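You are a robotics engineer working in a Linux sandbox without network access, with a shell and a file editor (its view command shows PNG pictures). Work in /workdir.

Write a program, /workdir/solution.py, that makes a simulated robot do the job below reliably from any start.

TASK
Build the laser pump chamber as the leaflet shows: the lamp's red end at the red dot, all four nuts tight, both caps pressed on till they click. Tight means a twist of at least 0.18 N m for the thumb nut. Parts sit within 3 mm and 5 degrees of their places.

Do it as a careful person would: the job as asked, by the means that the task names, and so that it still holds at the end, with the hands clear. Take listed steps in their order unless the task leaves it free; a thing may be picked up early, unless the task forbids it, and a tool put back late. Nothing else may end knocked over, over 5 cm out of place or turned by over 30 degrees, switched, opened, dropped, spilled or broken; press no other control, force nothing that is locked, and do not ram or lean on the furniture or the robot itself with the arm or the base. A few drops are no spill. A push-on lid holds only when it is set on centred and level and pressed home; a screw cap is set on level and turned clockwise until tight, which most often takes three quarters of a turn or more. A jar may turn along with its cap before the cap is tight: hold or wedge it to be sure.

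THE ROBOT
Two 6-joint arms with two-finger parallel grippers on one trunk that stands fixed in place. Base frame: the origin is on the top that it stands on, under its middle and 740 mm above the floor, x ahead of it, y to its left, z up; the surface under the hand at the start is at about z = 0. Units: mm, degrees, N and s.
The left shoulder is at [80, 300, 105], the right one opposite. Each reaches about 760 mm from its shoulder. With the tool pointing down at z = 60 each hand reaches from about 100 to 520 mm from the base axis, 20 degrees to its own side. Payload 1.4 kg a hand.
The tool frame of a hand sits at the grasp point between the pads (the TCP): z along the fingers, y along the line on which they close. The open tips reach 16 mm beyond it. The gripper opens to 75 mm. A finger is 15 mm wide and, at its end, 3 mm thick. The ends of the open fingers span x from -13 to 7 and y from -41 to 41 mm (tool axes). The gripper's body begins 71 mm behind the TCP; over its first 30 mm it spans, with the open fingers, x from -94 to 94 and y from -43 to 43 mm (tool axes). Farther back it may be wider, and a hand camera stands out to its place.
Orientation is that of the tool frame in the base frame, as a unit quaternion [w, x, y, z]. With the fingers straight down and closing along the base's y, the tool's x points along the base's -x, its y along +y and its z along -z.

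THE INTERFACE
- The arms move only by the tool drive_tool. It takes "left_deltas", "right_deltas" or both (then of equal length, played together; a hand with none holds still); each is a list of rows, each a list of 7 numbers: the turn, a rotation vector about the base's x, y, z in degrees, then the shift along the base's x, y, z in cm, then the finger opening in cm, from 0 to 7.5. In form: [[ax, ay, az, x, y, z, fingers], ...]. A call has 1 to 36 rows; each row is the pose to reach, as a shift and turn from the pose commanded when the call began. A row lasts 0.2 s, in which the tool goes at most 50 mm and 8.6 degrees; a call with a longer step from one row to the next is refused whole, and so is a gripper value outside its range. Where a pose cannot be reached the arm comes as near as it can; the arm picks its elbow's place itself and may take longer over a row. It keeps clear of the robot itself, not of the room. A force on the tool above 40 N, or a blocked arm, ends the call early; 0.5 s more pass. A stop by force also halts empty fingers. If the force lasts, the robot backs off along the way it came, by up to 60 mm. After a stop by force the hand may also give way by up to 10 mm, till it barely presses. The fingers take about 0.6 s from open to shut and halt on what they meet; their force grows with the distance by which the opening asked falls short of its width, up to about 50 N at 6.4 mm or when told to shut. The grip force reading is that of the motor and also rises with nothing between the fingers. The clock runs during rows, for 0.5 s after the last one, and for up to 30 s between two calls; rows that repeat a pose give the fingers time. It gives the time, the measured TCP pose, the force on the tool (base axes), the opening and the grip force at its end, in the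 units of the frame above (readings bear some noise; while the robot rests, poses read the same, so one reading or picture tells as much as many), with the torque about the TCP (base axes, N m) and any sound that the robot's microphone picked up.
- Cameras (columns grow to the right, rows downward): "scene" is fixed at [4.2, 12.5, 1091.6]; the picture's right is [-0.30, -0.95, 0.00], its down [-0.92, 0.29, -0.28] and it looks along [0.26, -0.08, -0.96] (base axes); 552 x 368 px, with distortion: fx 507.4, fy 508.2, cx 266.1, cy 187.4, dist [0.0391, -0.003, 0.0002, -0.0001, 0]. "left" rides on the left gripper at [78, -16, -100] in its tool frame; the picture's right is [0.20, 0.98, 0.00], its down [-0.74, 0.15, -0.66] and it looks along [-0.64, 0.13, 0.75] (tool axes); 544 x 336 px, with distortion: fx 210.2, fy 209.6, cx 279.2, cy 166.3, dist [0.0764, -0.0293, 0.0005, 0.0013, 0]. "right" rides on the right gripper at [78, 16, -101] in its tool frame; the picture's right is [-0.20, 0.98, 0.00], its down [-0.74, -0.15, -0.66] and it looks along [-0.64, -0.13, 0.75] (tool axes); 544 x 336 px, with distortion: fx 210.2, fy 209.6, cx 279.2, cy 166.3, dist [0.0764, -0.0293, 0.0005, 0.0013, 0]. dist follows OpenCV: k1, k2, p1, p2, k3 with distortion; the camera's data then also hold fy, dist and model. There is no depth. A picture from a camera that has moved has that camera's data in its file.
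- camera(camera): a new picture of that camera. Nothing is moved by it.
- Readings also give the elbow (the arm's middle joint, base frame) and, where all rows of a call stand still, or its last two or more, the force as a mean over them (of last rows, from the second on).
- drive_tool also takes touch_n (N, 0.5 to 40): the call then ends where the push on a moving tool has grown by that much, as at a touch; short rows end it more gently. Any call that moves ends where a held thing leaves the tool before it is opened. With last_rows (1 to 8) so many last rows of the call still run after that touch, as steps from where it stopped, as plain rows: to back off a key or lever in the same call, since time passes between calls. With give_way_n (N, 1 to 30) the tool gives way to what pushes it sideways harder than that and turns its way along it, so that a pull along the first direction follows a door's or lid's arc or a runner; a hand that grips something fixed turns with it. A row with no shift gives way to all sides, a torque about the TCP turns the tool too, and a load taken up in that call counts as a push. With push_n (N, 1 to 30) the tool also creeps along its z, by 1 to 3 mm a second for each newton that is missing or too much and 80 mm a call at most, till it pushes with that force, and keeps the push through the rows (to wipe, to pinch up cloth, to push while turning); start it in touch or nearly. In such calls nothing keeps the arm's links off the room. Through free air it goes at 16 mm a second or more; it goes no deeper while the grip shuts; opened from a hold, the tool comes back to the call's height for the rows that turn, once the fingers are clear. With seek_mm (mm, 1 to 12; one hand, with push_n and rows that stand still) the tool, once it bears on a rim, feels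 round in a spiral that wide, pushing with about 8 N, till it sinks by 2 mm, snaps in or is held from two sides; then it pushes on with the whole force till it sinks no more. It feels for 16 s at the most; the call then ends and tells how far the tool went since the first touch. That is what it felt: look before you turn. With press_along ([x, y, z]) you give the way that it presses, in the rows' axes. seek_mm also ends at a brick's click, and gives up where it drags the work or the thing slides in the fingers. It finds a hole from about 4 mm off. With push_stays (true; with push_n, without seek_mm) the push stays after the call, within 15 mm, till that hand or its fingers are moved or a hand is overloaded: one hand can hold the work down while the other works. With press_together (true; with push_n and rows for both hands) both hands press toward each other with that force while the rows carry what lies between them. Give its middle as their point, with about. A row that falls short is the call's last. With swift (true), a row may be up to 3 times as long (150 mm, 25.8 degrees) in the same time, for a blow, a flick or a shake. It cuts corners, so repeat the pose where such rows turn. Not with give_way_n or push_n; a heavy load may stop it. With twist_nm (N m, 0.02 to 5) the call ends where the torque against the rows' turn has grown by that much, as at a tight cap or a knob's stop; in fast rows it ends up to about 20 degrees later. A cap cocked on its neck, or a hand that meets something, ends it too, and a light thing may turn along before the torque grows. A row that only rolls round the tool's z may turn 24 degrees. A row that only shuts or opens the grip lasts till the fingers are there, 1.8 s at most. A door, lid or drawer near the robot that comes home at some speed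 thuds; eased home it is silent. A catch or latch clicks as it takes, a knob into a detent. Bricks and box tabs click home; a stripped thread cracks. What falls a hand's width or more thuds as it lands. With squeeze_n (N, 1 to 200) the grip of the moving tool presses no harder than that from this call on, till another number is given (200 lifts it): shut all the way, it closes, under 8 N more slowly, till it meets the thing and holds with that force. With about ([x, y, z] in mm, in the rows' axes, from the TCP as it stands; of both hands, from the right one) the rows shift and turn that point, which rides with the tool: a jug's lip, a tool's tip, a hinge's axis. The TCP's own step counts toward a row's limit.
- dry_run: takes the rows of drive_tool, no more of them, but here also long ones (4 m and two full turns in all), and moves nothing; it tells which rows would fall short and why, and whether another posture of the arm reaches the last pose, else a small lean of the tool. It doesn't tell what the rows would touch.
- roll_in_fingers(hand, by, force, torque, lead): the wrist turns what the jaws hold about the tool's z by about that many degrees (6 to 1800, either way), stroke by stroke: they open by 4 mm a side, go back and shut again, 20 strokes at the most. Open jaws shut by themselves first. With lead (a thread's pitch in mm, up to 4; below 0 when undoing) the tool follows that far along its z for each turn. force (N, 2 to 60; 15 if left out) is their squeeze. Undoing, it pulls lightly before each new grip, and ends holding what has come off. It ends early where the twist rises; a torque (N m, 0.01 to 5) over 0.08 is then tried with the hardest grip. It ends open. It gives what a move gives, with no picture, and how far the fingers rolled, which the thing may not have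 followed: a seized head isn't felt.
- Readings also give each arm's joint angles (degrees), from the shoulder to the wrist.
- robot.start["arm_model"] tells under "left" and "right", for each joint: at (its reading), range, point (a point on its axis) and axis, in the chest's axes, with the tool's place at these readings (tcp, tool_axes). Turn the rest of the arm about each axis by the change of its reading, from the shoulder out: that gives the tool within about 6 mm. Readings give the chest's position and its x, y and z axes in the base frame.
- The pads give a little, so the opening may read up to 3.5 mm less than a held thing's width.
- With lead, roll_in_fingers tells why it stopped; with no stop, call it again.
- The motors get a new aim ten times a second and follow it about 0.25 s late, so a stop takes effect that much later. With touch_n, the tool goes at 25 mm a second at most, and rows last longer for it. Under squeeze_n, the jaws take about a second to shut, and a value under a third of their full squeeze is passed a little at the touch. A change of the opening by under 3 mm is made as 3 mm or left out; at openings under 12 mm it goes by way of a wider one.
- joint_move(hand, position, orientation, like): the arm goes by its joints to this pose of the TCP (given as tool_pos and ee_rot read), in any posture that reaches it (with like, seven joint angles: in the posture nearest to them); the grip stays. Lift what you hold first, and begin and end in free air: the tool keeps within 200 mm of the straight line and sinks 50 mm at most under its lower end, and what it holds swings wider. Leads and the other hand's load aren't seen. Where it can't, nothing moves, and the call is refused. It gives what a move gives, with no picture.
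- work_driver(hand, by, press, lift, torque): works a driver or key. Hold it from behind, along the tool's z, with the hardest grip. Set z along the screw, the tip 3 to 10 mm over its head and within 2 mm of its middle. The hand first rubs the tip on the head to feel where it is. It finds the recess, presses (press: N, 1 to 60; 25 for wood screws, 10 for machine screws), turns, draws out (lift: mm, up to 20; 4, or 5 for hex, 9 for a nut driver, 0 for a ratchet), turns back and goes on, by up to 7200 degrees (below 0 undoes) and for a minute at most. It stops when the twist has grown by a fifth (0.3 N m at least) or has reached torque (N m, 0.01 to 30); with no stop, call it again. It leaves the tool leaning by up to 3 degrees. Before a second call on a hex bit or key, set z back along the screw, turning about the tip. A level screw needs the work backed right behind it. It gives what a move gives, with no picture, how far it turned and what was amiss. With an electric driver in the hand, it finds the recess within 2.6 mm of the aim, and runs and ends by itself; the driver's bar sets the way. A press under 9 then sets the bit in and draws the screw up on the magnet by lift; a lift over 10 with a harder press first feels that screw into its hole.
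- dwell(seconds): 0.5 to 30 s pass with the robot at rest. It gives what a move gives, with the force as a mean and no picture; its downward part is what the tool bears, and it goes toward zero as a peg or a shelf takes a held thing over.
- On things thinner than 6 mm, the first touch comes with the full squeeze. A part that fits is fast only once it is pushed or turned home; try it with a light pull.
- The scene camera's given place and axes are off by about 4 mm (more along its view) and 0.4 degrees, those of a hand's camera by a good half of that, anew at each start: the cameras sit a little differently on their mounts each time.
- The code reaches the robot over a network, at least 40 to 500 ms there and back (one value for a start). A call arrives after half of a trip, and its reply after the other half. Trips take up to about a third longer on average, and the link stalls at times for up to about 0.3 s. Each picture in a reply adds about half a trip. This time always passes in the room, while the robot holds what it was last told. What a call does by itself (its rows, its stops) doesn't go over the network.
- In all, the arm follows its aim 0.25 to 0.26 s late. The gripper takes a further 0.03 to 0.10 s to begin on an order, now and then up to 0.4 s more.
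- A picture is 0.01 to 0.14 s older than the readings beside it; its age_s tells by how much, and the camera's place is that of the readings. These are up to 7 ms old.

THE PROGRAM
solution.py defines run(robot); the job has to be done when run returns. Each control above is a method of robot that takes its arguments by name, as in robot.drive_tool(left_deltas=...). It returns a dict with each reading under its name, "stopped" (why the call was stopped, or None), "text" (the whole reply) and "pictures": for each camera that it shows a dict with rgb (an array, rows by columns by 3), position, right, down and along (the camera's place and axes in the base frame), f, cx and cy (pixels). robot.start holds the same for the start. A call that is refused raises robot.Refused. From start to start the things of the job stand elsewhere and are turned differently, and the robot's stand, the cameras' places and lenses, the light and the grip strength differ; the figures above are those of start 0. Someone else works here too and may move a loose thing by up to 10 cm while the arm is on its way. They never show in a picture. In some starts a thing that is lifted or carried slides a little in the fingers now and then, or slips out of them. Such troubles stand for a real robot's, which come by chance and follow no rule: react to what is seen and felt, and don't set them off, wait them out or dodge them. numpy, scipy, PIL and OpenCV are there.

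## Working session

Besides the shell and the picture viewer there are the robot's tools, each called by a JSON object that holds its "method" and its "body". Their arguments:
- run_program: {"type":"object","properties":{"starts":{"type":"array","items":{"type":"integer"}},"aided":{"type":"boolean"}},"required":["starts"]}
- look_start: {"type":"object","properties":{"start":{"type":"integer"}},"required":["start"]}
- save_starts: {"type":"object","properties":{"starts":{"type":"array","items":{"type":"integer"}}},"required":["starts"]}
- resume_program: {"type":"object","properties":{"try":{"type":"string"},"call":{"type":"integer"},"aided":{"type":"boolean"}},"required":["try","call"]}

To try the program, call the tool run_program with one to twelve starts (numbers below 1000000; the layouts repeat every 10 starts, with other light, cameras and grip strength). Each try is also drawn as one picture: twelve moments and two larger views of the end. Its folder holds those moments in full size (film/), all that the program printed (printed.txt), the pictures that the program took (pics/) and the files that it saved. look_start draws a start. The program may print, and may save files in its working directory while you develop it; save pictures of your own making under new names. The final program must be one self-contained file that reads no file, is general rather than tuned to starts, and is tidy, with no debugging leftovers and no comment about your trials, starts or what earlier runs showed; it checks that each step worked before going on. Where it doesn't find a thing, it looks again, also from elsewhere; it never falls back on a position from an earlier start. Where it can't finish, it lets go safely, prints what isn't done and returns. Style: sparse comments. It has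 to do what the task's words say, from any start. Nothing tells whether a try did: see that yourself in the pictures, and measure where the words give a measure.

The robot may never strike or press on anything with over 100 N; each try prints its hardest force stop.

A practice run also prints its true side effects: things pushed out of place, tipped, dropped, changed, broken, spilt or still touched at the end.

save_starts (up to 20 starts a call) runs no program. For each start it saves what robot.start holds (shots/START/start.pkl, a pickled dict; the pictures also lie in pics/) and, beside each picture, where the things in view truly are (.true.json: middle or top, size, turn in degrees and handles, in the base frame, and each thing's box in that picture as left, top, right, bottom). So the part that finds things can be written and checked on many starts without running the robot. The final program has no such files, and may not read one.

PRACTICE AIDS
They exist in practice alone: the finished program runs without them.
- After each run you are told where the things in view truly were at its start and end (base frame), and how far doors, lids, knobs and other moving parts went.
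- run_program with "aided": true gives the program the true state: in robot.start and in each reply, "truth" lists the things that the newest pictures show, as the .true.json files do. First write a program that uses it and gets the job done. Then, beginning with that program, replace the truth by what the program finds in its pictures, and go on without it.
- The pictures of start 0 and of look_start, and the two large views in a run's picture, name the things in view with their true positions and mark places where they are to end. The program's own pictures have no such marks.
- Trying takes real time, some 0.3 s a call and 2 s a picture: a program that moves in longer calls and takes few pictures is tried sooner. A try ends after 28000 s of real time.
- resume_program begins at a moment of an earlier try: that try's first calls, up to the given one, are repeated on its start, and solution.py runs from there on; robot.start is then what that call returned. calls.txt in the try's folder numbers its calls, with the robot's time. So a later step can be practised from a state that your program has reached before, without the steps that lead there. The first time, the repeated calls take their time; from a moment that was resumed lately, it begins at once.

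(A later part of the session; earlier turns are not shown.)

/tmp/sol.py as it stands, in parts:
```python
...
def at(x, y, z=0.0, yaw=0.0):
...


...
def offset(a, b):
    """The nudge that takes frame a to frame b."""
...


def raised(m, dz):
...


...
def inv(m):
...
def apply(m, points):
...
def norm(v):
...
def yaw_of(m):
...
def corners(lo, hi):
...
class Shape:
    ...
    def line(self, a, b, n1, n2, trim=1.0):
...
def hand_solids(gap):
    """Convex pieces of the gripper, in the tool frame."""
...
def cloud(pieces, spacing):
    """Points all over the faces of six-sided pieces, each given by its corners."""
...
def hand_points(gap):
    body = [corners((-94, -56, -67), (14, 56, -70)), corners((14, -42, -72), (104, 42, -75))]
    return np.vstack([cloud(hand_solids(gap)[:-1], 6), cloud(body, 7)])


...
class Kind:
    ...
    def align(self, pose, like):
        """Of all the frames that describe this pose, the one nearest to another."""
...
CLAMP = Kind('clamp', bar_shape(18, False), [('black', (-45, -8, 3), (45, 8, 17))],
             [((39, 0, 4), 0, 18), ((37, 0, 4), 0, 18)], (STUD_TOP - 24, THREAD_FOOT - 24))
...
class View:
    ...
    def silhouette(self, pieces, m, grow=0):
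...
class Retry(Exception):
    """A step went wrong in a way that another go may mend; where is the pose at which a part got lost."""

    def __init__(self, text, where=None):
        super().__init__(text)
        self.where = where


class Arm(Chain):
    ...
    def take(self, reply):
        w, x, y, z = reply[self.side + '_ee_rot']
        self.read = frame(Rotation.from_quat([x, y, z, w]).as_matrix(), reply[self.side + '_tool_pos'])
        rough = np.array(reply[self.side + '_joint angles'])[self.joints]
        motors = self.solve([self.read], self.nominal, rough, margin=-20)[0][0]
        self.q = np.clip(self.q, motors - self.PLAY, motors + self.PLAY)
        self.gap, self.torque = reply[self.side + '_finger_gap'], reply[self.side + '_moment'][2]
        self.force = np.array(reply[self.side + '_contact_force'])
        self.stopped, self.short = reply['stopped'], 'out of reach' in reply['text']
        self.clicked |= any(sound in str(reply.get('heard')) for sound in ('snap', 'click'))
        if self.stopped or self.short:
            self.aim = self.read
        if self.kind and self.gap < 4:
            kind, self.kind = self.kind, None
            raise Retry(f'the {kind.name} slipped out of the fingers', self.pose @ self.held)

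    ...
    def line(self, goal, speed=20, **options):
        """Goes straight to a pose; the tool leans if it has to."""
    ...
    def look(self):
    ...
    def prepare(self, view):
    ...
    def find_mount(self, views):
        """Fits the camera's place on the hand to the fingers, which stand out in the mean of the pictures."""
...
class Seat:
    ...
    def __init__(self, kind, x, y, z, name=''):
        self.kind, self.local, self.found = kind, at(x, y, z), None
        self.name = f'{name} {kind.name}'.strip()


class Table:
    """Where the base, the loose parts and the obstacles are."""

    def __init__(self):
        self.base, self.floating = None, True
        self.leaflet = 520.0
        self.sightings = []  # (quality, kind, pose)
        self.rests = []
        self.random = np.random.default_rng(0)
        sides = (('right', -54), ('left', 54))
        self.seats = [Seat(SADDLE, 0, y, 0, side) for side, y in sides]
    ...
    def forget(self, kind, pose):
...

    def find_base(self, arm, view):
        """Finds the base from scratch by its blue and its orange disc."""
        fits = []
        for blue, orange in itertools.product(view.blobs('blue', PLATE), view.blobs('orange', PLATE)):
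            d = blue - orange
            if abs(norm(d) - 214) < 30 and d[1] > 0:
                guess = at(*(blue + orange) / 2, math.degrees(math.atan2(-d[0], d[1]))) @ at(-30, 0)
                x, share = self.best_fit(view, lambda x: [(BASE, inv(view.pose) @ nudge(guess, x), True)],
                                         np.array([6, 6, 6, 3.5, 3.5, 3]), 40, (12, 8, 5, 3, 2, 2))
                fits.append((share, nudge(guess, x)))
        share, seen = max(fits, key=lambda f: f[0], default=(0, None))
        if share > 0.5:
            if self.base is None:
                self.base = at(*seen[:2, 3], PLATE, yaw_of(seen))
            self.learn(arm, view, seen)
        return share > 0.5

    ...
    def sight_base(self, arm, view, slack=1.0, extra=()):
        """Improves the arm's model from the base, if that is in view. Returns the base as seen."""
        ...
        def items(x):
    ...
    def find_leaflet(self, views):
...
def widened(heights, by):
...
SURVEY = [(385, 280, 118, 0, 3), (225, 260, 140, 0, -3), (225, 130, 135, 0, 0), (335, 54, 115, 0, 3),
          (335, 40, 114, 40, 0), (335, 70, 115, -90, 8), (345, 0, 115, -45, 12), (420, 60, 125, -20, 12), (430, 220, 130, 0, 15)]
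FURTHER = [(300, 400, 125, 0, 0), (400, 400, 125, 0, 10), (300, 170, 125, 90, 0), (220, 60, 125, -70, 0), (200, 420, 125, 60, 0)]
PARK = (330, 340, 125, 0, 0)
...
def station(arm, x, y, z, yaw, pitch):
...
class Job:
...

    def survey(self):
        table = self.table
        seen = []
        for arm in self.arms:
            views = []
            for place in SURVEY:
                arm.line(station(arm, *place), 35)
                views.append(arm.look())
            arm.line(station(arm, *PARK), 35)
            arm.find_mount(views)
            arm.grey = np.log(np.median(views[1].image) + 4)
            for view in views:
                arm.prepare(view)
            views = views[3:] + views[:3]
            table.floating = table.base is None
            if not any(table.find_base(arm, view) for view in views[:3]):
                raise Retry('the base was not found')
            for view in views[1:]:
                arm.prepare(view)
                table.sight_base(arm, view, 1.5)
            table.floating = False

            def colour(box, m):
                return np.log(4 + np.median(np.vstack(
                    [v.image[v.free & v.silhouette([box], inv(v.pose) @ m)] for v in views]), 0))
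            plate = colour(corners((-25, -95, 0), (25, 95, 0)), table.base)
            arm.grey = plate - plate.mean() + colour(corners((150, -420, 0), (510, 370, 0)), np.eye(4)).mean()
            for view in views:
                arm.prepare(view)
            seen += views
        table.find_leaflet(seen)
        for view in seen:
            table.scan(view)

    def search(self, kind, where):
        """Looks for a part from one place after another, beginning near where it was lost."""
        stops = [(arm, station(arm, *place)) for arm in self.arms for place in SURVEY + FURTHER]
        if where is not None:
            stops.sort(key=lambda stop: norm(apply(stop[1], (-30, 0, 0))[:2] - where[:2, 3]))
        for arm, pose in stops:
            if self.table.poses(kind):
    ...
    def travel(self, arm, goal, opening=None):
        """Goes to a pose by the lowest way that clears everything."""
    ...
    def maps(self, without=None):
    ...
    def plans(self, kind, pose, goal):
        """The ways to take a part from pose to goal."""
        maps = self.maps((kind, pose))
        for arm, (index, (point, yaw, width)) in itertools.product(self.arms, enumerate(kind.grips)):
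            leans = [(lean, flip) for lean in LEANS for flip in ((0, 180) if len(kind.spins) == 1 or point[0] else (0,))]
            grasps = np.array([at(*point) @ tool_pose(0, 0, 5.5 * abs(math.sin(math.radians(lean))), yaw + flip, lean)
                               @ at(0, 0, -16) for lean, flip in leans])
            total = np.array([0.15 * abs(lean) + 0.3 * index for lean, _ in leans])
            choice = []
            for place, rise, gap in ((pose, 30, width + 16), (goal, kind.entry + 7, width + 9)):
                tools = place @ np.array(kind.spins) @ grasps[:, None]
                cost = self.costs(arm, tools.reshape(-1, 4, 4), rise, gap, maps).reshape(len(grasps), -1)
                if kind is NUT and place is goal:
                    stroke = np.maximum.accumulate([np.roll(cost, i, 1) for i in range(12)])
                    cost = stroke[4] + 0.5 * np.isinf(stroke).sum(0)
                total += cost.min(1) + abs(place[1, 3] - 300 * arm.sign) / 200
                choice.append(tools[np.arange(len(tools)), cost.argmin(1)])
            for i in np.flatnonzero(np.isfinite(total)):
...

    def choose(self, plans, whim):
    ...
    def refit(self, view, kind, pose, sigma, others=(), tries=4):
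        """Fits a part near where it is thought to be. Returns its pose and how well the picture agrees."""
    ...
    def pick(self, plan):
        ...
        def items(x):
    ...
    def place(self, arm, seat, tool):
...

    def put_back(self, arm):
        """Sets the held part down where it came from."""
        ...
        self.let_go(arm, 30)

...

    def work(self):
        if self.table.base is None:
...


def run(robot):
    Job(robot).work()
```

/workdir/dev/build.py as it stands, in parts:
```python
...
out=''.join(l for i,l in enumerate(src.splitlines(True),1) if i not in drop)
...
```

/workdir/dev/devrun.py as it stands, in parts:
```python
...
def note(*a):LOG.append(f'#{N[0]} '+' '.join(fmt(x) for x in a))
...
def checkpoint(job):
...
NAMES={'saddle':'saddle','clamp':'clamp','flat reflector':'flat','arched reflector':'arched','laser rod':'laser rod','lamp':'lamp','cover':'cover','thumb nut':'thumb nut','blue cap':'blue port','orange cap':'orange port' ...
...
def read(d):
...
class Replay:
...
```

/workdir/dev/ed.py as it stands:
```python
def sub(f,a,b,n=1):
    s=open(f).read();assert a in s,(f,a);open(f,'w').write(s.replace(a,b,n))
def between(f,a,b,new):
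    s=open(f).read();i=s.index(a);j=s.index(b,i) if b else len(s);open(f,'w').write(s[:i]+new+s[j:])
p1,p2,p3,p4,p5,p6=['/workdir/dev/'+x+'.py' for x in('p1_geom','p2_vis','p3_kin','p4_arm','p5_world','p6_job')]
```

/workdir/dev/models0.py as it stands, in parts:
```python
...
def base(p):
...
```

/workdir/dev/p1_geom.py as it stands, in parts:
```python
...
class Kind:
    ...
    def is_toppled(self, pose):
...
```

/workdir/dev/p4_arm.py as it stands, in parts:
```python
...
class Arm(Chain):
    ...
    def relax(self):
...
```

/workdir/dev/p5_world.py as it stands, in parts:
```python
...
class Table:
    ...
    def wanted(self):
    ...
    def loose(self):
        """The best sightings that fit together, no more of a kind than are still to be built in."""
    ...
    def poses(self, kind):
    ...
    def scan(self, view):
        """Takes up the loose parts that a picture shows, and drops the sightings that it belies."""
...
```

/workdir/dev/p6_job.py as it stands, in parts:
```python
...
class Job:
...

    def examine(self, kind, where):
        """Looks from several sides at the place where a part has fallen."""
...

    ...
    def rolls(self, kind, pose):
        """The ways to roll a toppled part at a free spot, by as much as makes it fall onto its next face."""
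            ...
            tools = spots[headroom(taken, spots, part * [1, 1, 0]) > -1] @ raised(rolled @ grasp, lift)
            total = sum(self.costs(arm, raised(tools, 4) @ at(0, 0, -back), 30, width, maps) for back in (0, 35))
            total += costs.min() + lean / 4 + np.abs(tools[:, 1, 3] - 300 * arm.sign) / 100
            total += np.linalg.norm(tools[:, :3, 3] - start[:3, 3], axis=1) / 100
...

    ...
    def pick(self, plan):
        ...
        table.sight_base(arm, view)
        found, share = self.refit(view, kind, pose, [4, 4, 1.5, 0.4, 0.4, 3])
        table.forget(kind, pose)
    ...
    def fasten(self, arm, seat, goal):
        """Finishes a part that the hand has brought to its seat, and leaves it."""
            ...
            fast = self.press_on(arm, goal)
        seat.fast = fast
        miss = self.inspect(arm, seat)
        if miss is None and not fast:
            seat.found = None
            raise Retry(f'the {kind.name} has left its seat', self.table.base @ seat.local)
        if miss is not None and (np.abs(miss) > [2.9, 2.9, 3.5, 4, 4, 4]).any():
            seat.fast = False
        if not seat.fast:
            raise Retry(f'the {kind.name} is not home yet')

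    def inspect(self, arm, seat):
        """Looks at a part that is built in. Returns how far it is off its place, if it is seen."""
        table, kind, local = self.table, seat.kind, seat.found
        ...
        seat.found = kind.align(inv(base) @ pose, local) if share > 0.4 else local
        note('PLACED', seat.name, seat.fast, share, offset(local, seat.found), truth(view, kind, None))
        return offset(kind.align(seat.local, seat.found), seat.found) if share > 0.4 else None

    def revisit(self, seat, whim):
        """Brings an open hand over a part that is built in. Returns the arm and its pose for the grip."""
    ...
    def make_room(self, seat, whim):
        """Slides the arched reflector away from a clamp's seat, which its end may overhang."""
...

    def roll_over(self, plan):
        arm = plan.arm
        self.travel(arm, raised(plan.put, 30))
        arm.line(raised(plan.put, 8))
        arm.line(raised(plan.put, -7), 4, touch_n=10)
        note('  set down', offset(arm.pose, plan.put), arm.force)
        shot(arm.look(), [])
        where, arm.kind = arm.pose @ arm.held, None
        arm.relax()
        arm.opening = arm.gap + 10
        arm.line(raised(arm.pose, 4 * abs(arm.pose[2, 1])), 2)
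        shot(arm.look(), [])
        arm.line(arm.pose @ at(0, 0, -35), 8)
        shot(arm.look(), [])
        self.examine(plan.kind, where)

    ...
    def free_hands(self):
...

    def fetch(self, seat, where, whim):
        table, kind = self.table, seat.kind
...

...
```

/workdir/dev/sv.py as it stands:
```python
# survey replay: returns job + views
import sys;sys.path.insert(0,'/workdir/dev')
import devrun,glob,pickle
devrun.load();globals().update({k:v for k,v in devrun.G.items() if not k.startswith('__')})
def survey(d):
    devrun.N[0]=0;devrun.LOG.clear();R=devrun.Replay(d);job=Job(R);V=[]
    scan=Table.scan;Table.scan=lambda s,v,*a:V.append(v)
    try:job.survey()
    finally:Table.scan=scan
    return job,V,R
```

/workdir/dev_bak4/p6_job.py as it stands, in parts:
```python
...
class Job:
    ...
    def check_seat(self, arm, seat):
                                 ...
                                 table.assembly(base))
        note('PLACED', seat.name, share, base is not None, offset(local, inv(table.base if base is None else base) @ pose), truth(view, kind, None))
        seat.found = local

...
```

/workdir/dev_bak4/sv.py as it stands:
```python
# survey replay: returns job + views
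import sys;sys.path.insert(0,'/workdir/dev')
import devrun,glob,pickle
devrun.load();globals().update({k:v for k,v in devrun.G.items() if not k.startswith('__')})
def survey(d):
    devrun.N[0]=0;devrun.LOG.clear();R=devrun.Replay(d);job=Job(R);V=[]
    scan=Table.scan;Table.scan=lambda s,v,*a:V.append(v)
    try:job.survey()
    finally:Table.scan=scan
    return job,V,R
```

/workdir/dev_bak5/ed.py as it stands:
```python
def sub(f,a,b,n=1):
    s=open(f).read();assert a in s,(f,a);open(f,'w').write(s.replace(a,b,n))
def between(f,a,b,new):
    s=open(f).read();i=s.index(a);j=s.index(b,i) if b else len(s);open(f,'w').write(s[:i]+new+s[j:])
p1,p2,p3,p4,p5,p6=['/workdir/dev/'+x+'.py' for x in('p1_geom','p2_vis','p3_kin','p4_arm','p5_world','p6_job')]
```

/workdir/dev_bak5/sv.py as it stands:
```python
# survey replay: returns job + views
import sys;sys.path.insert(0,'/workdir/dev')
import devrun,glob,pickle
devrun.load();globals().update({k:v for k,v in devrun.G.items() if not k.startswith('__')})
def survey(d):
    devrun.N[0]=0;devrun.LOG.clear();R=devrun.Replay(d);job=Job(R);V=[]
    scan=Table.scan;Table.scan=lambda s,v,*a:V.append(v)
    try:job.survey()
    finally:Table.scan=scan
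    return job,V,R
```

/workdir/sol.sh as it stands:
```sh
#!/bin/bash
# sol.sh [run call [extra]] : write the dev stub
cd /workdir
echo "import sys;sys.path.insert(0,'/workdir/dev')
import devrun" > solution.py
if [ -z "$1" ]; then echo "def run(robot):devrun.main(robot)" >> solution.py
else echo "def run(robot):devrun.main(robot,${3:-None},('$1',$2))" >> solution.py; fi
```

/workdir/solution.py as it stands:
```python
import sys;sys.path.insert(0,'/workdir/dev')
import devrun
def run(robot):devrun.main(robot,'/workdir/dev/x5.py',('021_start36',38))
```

```bash
cd /workdir; cat > /tmp/t6.py <<'E'
exec(open('/workdir/dev/sv.py').read())
import time
for d in sys.argv[1:]:
    job,V,R=survey(d);t=time.time()
    for v in V:job.table.scan(v)
    L=job.table.loose();T=R.start.get('truth',[])
    have=collections.Counter(k for k,m in L);miss=job.table.wanted()-have
    print(d,len(L),job.table.base[:2,3].round())
    for k in miss:
        print(' missing',k.name,[(t['name'],np.round(t['centre']).tolist()) for t in T if devrun.NAMES[k.name] in t['name']],[m[:2,3].round().tolist() for m in job.table.poses(k)])
E
export OMP_NUM_THREADS=1; (python3 /tmp/t6.py runs/021_start39 runs/020_start23 > /tmp/o1 2>&1 & python3 /tmp/t6.py runs/021_start43 runs/020_start21 > /tmp/o2 2>&1; wait); cat /tmp/o1 /tmp/o2
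```

```text
runs/021_start39 14 [333.  -1.]
 missing lamp [('tube clamp', [229.0, -139.0, 9.0]), ('tube clamp', [281.0, -339.0, 9.0]), ('arc lamp', [299.0, 277.0, 20.0])] []
runs/020_start23 14 [332.  -1.]
 missing lamp [('tube clamp', [254.0, -247.0, 9.0]), ('tube clamp', [260.0, -315.0, 9.0]), ('arc lamp', [283.0, 283.0, 20.0])] []
runs/021_start43 14 [333.   0.]
 missing lamp [('tube clamp', [254.0, -247.0, 9.0]), ('tube clamp', [260.0, -315.0, 9.0]), ('arc lamp', [283.0, 283.0, 20.0])] []
runs/020_start21 15 [333. -50.]
```

```bash
cd /workdir; rm -rf dev_bak6; cp -r dev dev_bak6; cat > /tmp/e1.py <<'E'
exec(open('/workdir/dev/ed.py').read())
# hand model with sides
sub(p1,"""    body = [corners((-94, -56, -67), (14, 56, -70)), corners((14, -42, -72), (104, 42, -75))]
    wrist = [corners((-84, -40, -130), (-4, 40, -200)), corners((50, -42, -100), (104, 42, -130))]
    return np.vstack([cloud(hand_solids(gap)[:-1], 6), cloud(body, 7), *wrist])""",
"""    front = [corners((-94, -56, -67), (14, 56, -70)), corners((14, -42, -72), (104, 42, -75))]
    behind = [corners((-94, -56, -85), (14, 56, -130)), corners((14, -42, -90), (104, 42, -130)),
              corners((-84, -40, -150), (-4, 40, -200))]
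    return np.vstack([cloud(hand_solids(gap)[:-1], 6), cloud(front, 7), cloud(behind, 25)])""")
sub(p4,'''    """A step went wrong in a way that another go may mend; where is the pose at which a part got lost."""

    def __init__(self, text, where=None):
        super().__init__(text)
        self.where = where
''','''    """A step went wrong in a way that another go may mend. lost: the pose at which a part was last known."""

    def __init__(self, text, lost=None, fell=False):
        super().__init__(text)
        self.lost, self.fell = lost, fell
''')
sub(p4,"self.pose @ self.held)","self.pose @ self.held, fell=True)")

between(p6,"    def survey(self):","    def examine(",'''    def survey(self):
        """Looks over the whole table, and learns the errors of both arms and cameras on the way."""
        table = self.table
        views = [view for arm in self.arms for view in self.calibrate(arm)]
        table.find_leaflet(views)
        for view in views:
            table.scan(view)
        for kind, count in table.wanted().items():
            self.search(kind, count=count)
        table.rests = [(REST, pose) for kind, pose in table.loose() if kind.axis == 1]
        note('world', table.base[:3, 3], table.leaflet[:2], [(k.name, m[:3, 3].round().tolist(), round(yaw_of(m))) for k, m in table.loose()])

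    def calibrate(self, arm):
        table, views = self.table, []
        for shift in (0, 12, -12):
            views = []
            for x, y, *rest in SURVEY:
                arm.line(station(arm, x + shift, y + shift, *rest), 35)
                views.append(arm.look())
            arm.line(station(arm, *PARK), 35)
            arm.find_mount(views)
            arm.grey = np.log(np.median(views[1].image) + 4)
            for view in views:
                arm.prepare(view)
            views = views[3:] + views[:3]
            table.floating = table.base is None
            first = next((view for view in views if table.find_base(arm, view)), None)
            if first:
                break
        else:
            raise Retry('the base is nowhere to be seen')
        for view in views:
            if view is not first:
                arm.prepare(view)
                table.sight_base(arm, view, 1.5)
        table.floating = False

        def colour(box, m):
            return np.log(4 + np.median(np.vstack([v.image[v.free & v.silhouette([box], m)] for v in views]), 0))
        plate = colour(corners((-25, -95, 0), (25, 95, 0)), table.base)
        arm.grey = plate - plate.mean() + colour(corners((150, -420, 0), (510, 370, 0)), np.eye(4)).mean()
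        for view in views:
            arm.prepare(view)
        return views

    def search(self, kind, near=None, count=1):
        """Looks for a part from one place after another, beginning near where it was lost."""
        stops = [(arm, station(arm, *place)) for places in (FURTHER, SURVEY) for arm in self.arms for place in places]
        if near is not None:
            stops.sort(key=lambda stop: norm(apply(stop[1], (-30, 0, 0))[:2] - near[:2, 3]))
        for arm, pose in stops:
            if len(self.table.poses(kind)) >= count:
                return
            with contextlib.suppress(Retry):
                self.travel(arm, at(*RANDOM.uniform(-8, 8, 2)) @ pose, 75)
                view = arm.look()
                self.table.sight_base(arm, view)
                self.table.scan(view)
                note('search', kind.name, arm.side, pose[:3, 3], len(self.table.poses(kind)))

''')
sub(p6,"        table, views = self.table, []\n        for shift","        table = self.table\n        for shift")
sub(p6,'''        maps = self.maps((kind, pose))
        taken = widened(maps[0], 14)
''','''        maps = self.maps((kind, pose))
        roomy = [widened(heights, 4 * (i + 2)) for i, heights in enumerate(maps)]
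        taken = roomy[1]
''')
sub(p6,"30, width, maps) for back in (0, 35))","30, width + 10, roomy) for back in (0, 35))")
sub(p6,"np.abs(tools[:, 1, 3] - 300 * arm.sign) / 100","np.abs(tools[:, 1, 3] - 300 * arm.sign) / 50")
sub(p6,"found, share = self.refit(view, kind, pose, [4, 4, 1.5, 0.4, 0.4, 3])",
"""sigma = [4, 4, 3, 2, 2, 3] if kind in table.fallen else [4, 4, 1.5, 0.4, 0.4, 3]
        found, share = self.refit(view, kind, pose, sigma)""")
sub(p6,"""            raise Retry(f'the {kind.name} has left its seat', self.table.base @ seat.local)""",
"""            raise Retry(f'the {kind.name} has left its seat', self.table.base @ seat.local, fell=True)""")
sub(p6,"""        seat.fast = fast
        miss = self.inspect(arm, seat)
        if miss is None and not fast:""","""        miss = self.inspect(arm, seat)
        if miss is None and not fast:""")
sub(p6,"""        if miss is not None and (np.abs(miss) > [2.9, 2.9, 3.5, 4, 4, 4]).any():
            seat.fast = False
        if not seat.fast:""","""        seat.fast = fast and (miss is None or seat.holds(seat.found))
        if not seat.fast:""")
sub(p6,"seat.name, seat.fast, share","seat.name, share")
sub(p5,"""        self.name = f'{name} {kind.name}'.strip()
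""","""        self.name = f'{name} {kind.name}'.strip()

    def holds(self, local, high=3.5):
        return (np.abs(offset(self.kind.align(self.local, local), local)) < [2.9, 2.9, high, 4, 4, 4]).all()
""")
between(p6,"    def roll_over(self, plan):","    def put_back(",'''    def roll_over(self, plan):
        """Sets the held part down on its edge and draws the fingers out from under it."""
        arm = plan.arm
        self.travel(arm, raised(plan.put, 30))
        arm.line(raised(plan.put, 8))
        arm.line(raised(plan.put, -7), 4, touch_n=10)
        note('  set down', offset(arm.pose, plan.put), arm.force)
        where, arm.kind = arm.pose @ arm.held, None
        arm.relax()
        arm.opening = arm.gap + 10
        arm.line(raised(arm.pose, 4 * abs(arm.pose[2, 1])), 2)
        arm.line(arm.pose @ at(0, 0, -35), 8)
        self.examine(plan.kind, where)

''')
between(p6,"    def fetch(self, seat","    def work(self)",'''    def fetch(self, seat, near, whim):
        """Picks up a part for the seat, after standing it up again if it has toppled."""
        table, kind = self.table, seat.kind
        for _ in range(6):
            self.search(kind, near)
            poses = table.poses(kind)
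            if not poses:
                raise Retry(f'the {kind.name} is nowhere to be seen')
            plan = self.choose([plan for pose in poses if not kind.is_toppled(pose)
                                for plan in self.plans(kind, pose, table.base @ seat.local)], whim)
            if plan:
                self.pick(plan)
                return plan
            plan = self.choose([plan for pose in poses if kind.is_toppled(pose) for plan in self.rolls(kind, pose)], whim)
            if not plan:
                raise Retry(f'the {kind.name} cannot be gripped where it seems to lie', poses[0], fell=True)
            self.pick(plan)
            self.roll_over(plan)
            near = plan.put
        raise Retry(f'the {kind.name} does not stand up')

    def mend(self, seat, whim):
        """Finishes a part that lies at its seat, or else counts it among the loose ones again."""
        table, kind = self.table, seat.kind
        arm, tool = self.revisit(seat, whim)
        if kind.axis == 2 and seat.holds(seat.found, kind.depth + 3):
            arm.line(raised(tool, 2), touch_n=12)
            self.fasten(arm, seat, table.base @ kind.align(seat.local, seat.found) @ inv(arm.held))
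        seat.fast = seat.holds(seat.found)
        if not seat.fast:
            table.sightings.append((1, kind, table.base @ seat.found))
            seat.found = None

    def install(self, seat):
        table, kind, lost, fell = self.table, seat.kind, None, False
        for attempt in range(9):
            try:
                if attempt:
                    self.free_hands()
                if fell and seat.found is None:
                    self.examine(kind, lost)
                    table.claim(seat)
                if seat.found is not None:
                    self.mend(seat, 2 * attempt)
                if not seat.fast:
                    if kind is CLAMP:
                        self.make_room(seat, 2 * attempt)
                    plan = self.fetch(seat, lost, 2 * attempt)
                    self.place(plan.arm, seat, plan.put)
                return True
            except Retry as trouble:
                print(f'Trouble with the {seat.name}: {trouble}.')
                lost, fell = lost if trouble.lost is None else trouble.lost, trouble.fell
        return False

''')
sub(p5,"    def find_base(self","""    def claim(self, seat):
        \"\"\"Counts a loose part that lies at the seat as built in.\"\"\"
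        for pose in self.poses(seat.kind):
            local = seat.kind.align(inv(self.base) @ pose, seat.local)
            if seat.holds(local, seat.kind.depth + 3):
                self.forget(seat.kind, pose)
                seat.found = local

    def find_base(self""")
between(p6,"    def work(self):","\n\ndef run(",'''    def build(self):
        if self.table.base is None:
            self.survey()
        for seat in self.table.seats:
            if not seat.fast:
                checkpoint(self)
                if not self.install(seat):
                    return

    def work(self):
        steps = [self.build, self.free_hands]
        for step in steps + [functools.partial(self.park, arm) for arm in self.arms]:
            try:
                step()
            except (Retry, self.robot.Refused, ArithmeticError, ValueError, LookupError, cv2.error) as trouble:
                note(__import__('traceback').format_exc())
                print(f'Gave up: {trouble}.')
            if self.table.leaflet is None:
                break
        left = [seat.name for seat in self.table.seats if not seat.fast]
        print('Not done: ' + ', '.join(left) + '.' if left else 'The pump chamber is built.')
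''')
E
python3 /tmp/e1.py; python3 dev/build.py /tmp/sol.py; python3 - <<'E'
exec(open('/workdir/dev/sv.py').read())
print(hand_points(30).shape)
E
```

```text
1627 lines; longest 129
(3024, 3)
```

```bash
cd /workdir; cat > /tmp/e2.py <<'E'
exec(open('/workdir/dev/ed.py').read())
between(p5,"    def holds(self","\n\nclass Table",'''    def holds(self, local, roughly=False):
        miss = offset(self.kind.align(self.local, local), local)
        return (np.abs(miss) / (2.2 if roughly else 1) < [2.9, 2.9, 3.5, 4, 4, 4]).all()
''')
sub(p5,"seat.holds(local, seat.kind.depth + 3)","seat.holds(local, roughly=True)")
between(p6,"        miss = self.inspect(arm, seat)\n","    def inspect(",'''        if self.inspect(arm, seat):
            fast = fast and seat.holds(seat.found, roughly=kind.axis == 2)
        elif not fast:
            seat.found = None
            raise Retry(f'the {kind.name} has left its seat', self.table.base @ seat.local, fell=True)
        seat.fast = fast
        if not fast:
            raise Retry(f'the {kind.name} is not home yet')

''')
sub(p6,"Looks at a part that is built in. Returns how far it is off its place, if it is seen.","Notes where a part that is built in lies. Returns whether it was seen.")
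sub(p6,"        return offset(kind.align(seat.local, seat.found), seat.found) if share > 0.4 else None","        return share > 0.4")
sub(p6,"""        if kind.axis == 2 and seat.holds(seat.found, kind.depth + 3):
            arm.line(raised(tool, 2), touch_n=12)
            self.fasten(arm, seat, table.base @ kind.align(seat.local, seat.found) @ inv(arm.held))
        seat.fast = seat.holds(seat.found)
        if not seat.fast:
""","""        if kind.axis == 2 and seat.holds(seat.found, roughly=True):
            arm.line(raised(tool, 2), touch_n=12)
            self.fasten(arm, seat, table.base @ kind.align(seat.local, seat.found) @ inv(arm.held))
        elif seat.holds(seat.found):
            seat.fast = True
        else:
""")
sub(p6,"note('PLACED', seat.name, share, offset(local, seat.found), truth","note('PLACED', seat.name, share, offset(kind.align(seat.local, seat.found), seat.found), truth")
E
python3 /tmp/e2.py; python3 dev/build.py /tmp/sol.py; cat > /tmp/t7.py <<'E'
exec(open('/workdir/dev/sv.py').read())
import time
devrun.N[0]=0
for d in sys.argv[1:]:
    devrun.N[0]=0;R=devrun.Replay(d);job=Job(R);Job.search=lambda *a,**k:0
    job.survey();tb=job.table;out=[]
    for seat in tb.seats:
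        k=seat.kind;t=time.time()
        P=[p for m in tb.poses(k) for p in job.plans(k,m,tb.base@seat.local)]
        if not P:out.append(k.name+' NONE');seat.found=seat.local;continue
        p=min(P,key=lambda p:p.cost);out.append(f'{k.name[:5]} {p.arm.side[0]} {p.cost:.1f} ({time.time()-t:.0f}s)');tb.forget(k,p.pose);seat.found=seat.local
    print(d,'; '.join(out))
E
export OMP_NUM_THREADS=1; (python3 /tmp/t7.py runs/021_start3{1,2,4,5,6} > /tmp/o1 2>&1 & python3 /tmp/t7.py runs/021_start{37,38,39,40,43} > /tmp/o2 2>&1; wait); cat /tmp/o1 /tmp/o2
```

```text
1630 lines; longest 129
runs/021_start31 saddl r 1.9 (1s); saddl r 4.1 (0s); flat  l 4.9 (0s); laser l 5.4 (0s); lamp l 4.4 (0s); arche l 4.1 (0s); clamp r 3.9 (0s); clamp r 9.3 (0s); cover r 2.9 (0s); thumb r 2.7 (2s); thumb r 4.0 (1s); thumb r 7.8 (1s); thumb r 3.7 (0s); blue  l 5.4 (0s); orang r 7.0 (0s)
runs/021_start32 saddl r 1.6 (1s); saddl r 3.6 (0s); flat  l 4.9 (0s); laser r 4.6 (0s); lamp r 3.9 (0s); arche l 3.9 (0s); clamp r 2.8 (0s); clamp r 7.1 (0s); cover r 2.3 (0s); thumb r 2.8 (2s); thumb r 3.9 (2s); thumb r 6.3 (1s); thumb r 6.3 (1s); blue  l 4.2 (0s); orang r 6.7 (0s)
runs/021_start34 saddl r 1.9 (1s); saddl r 4.7 (0s); flat  l 4.7 (0s); laser l 4.3 (0s); lamp l 4.0 (0s); arche l 3.4 (0s); clamp r 5.4 (1s); clamp r 7.0 (0s); cover r 2.7 (0s); thumb r 2.9 (2s); thumb l 5.2 (1s); thumb r 7.1 (1s); thumb r 5.7 (0s); blue  l 5.6 (0s); orang r 8.0 (0s)
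runs/021_start35 saddl r 1.8 (1s); saddl r 3.8 (0s); flat  l 4.6 (0s); laser l 4.4 (0s); lamp l 4.1 (0s); arche l 3.6 (0s); clamp r 2.7 (1s); clamp r 7.2 (0s); cover r 1.8 (0s); thumb r 2.0 (2s); thumb r 4.0 (1s); thumb r 5.9 (1s); thumb r 4.4 (1s); blue  l 5.3 (0s); orang r 7.6 (0s)
runs/021_start36 saddl r 2.7 (1s); saddl r 5.6 (0s); flat  l 3.9 (0s); laser l 3.3 (0s); lamp l 3.2 (0s); arche l 2.3 (0s); clamp r 5.0 (0s); clamp r 9.1 (0s); cover r 3.3 (0s); thumb r 3.5 (2s); thumb l 3.7 (1s); thumb l 5.0 (1s); thumb r 3.7 (0s); blue  l 4.2 (0s); orang l 7.3 (0s)
runs/021_start37 saddl r 2.5 (1s); saddl r 5.7 (0s); flat  l 4.0 (0s); laser l 3.8 (0s); lamp l 3.1 (0s); arche l 3.0 (0s); clamp r 4.3 (1s); clamp r 6.9 (0s); cover r 3.2 (0s); thumb r 3.8 (2s); thumb l 5.7 (1s); thumb l 7.9 (1s); thumb r 5.3 (1s); blue  l 4.6 (0s); orang l 7.1 (0s)
runs/021_start38 saddl r 2.8 (1s); saddl l 4.3 (0s); flat  l 4.2 (0s); laser l 3.1 (0s); lamp l 3.4 (0s); arche l 2.5 (0s); clamp r 5.5 (0s); clamp r 7.1 (0s); cover r 3.2 (0s); thumb r 3.4 (2s); thumb l 4.7 (2s); thumb l 7.7 (1s); thumb r 4.1 (1s); blue  l 5.4 (1s); orang l 7.2 (0s)
runs/021_start39 saddl r 2.6 (1s); saddl r 5.0 (0s); flat  l 3.9 (0s); laser l 3.0 (0s); lamp NONE; arche l 3.3 (0s); clamp r 3.3 (0s); clamp r 9.3 (0s); cover r 2.9 (0s); thumb r 3.3 (2s); thumb l 4.3 (2s); thumb r 7.6 (1s); thumb r 5.7 (1s); blue  l 3.8 (0s); orang l 7.2 (0s)
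runs/021_start40 saddl r 2.4 (1s); saddl l 5.3 (0s); flat  l 3.7 (0s); laser l 3.0 (0s); lamp l 3.3 (0s); arche l 2.3 (0s); clamp r 4.7 (0s); clamp r 8.2 (0s); cover r 3.0 (0s); thumb r 3.4 (2s); thumb l 3.6 (1s); thumb l 7.5 (1s); thumb r 2.9 (0s); blue  l 4.4 (0s); orang l 7.0 (0s)
runs/021_start43 saddl r 2.8 (1s); saddl r 5.4 (0s); flat  l 4.0 (0s); laser l 2.9 (0s); lamp NONE; arche l 2.5 (0s); clamp r 3.7 (0s); clamp r 9.2 (0s); cover r 3.1 (0s); thumb r 3.5 (2s); thumb l 3.8 (1s); thumb l 6.4 (1s); thumb r 2.8 (0s); blue  l 4.1 (0s); orang l 7.2 (0s)
```

```bash
cd /workdir; ./sol.sh
```

```text
(no output)
```

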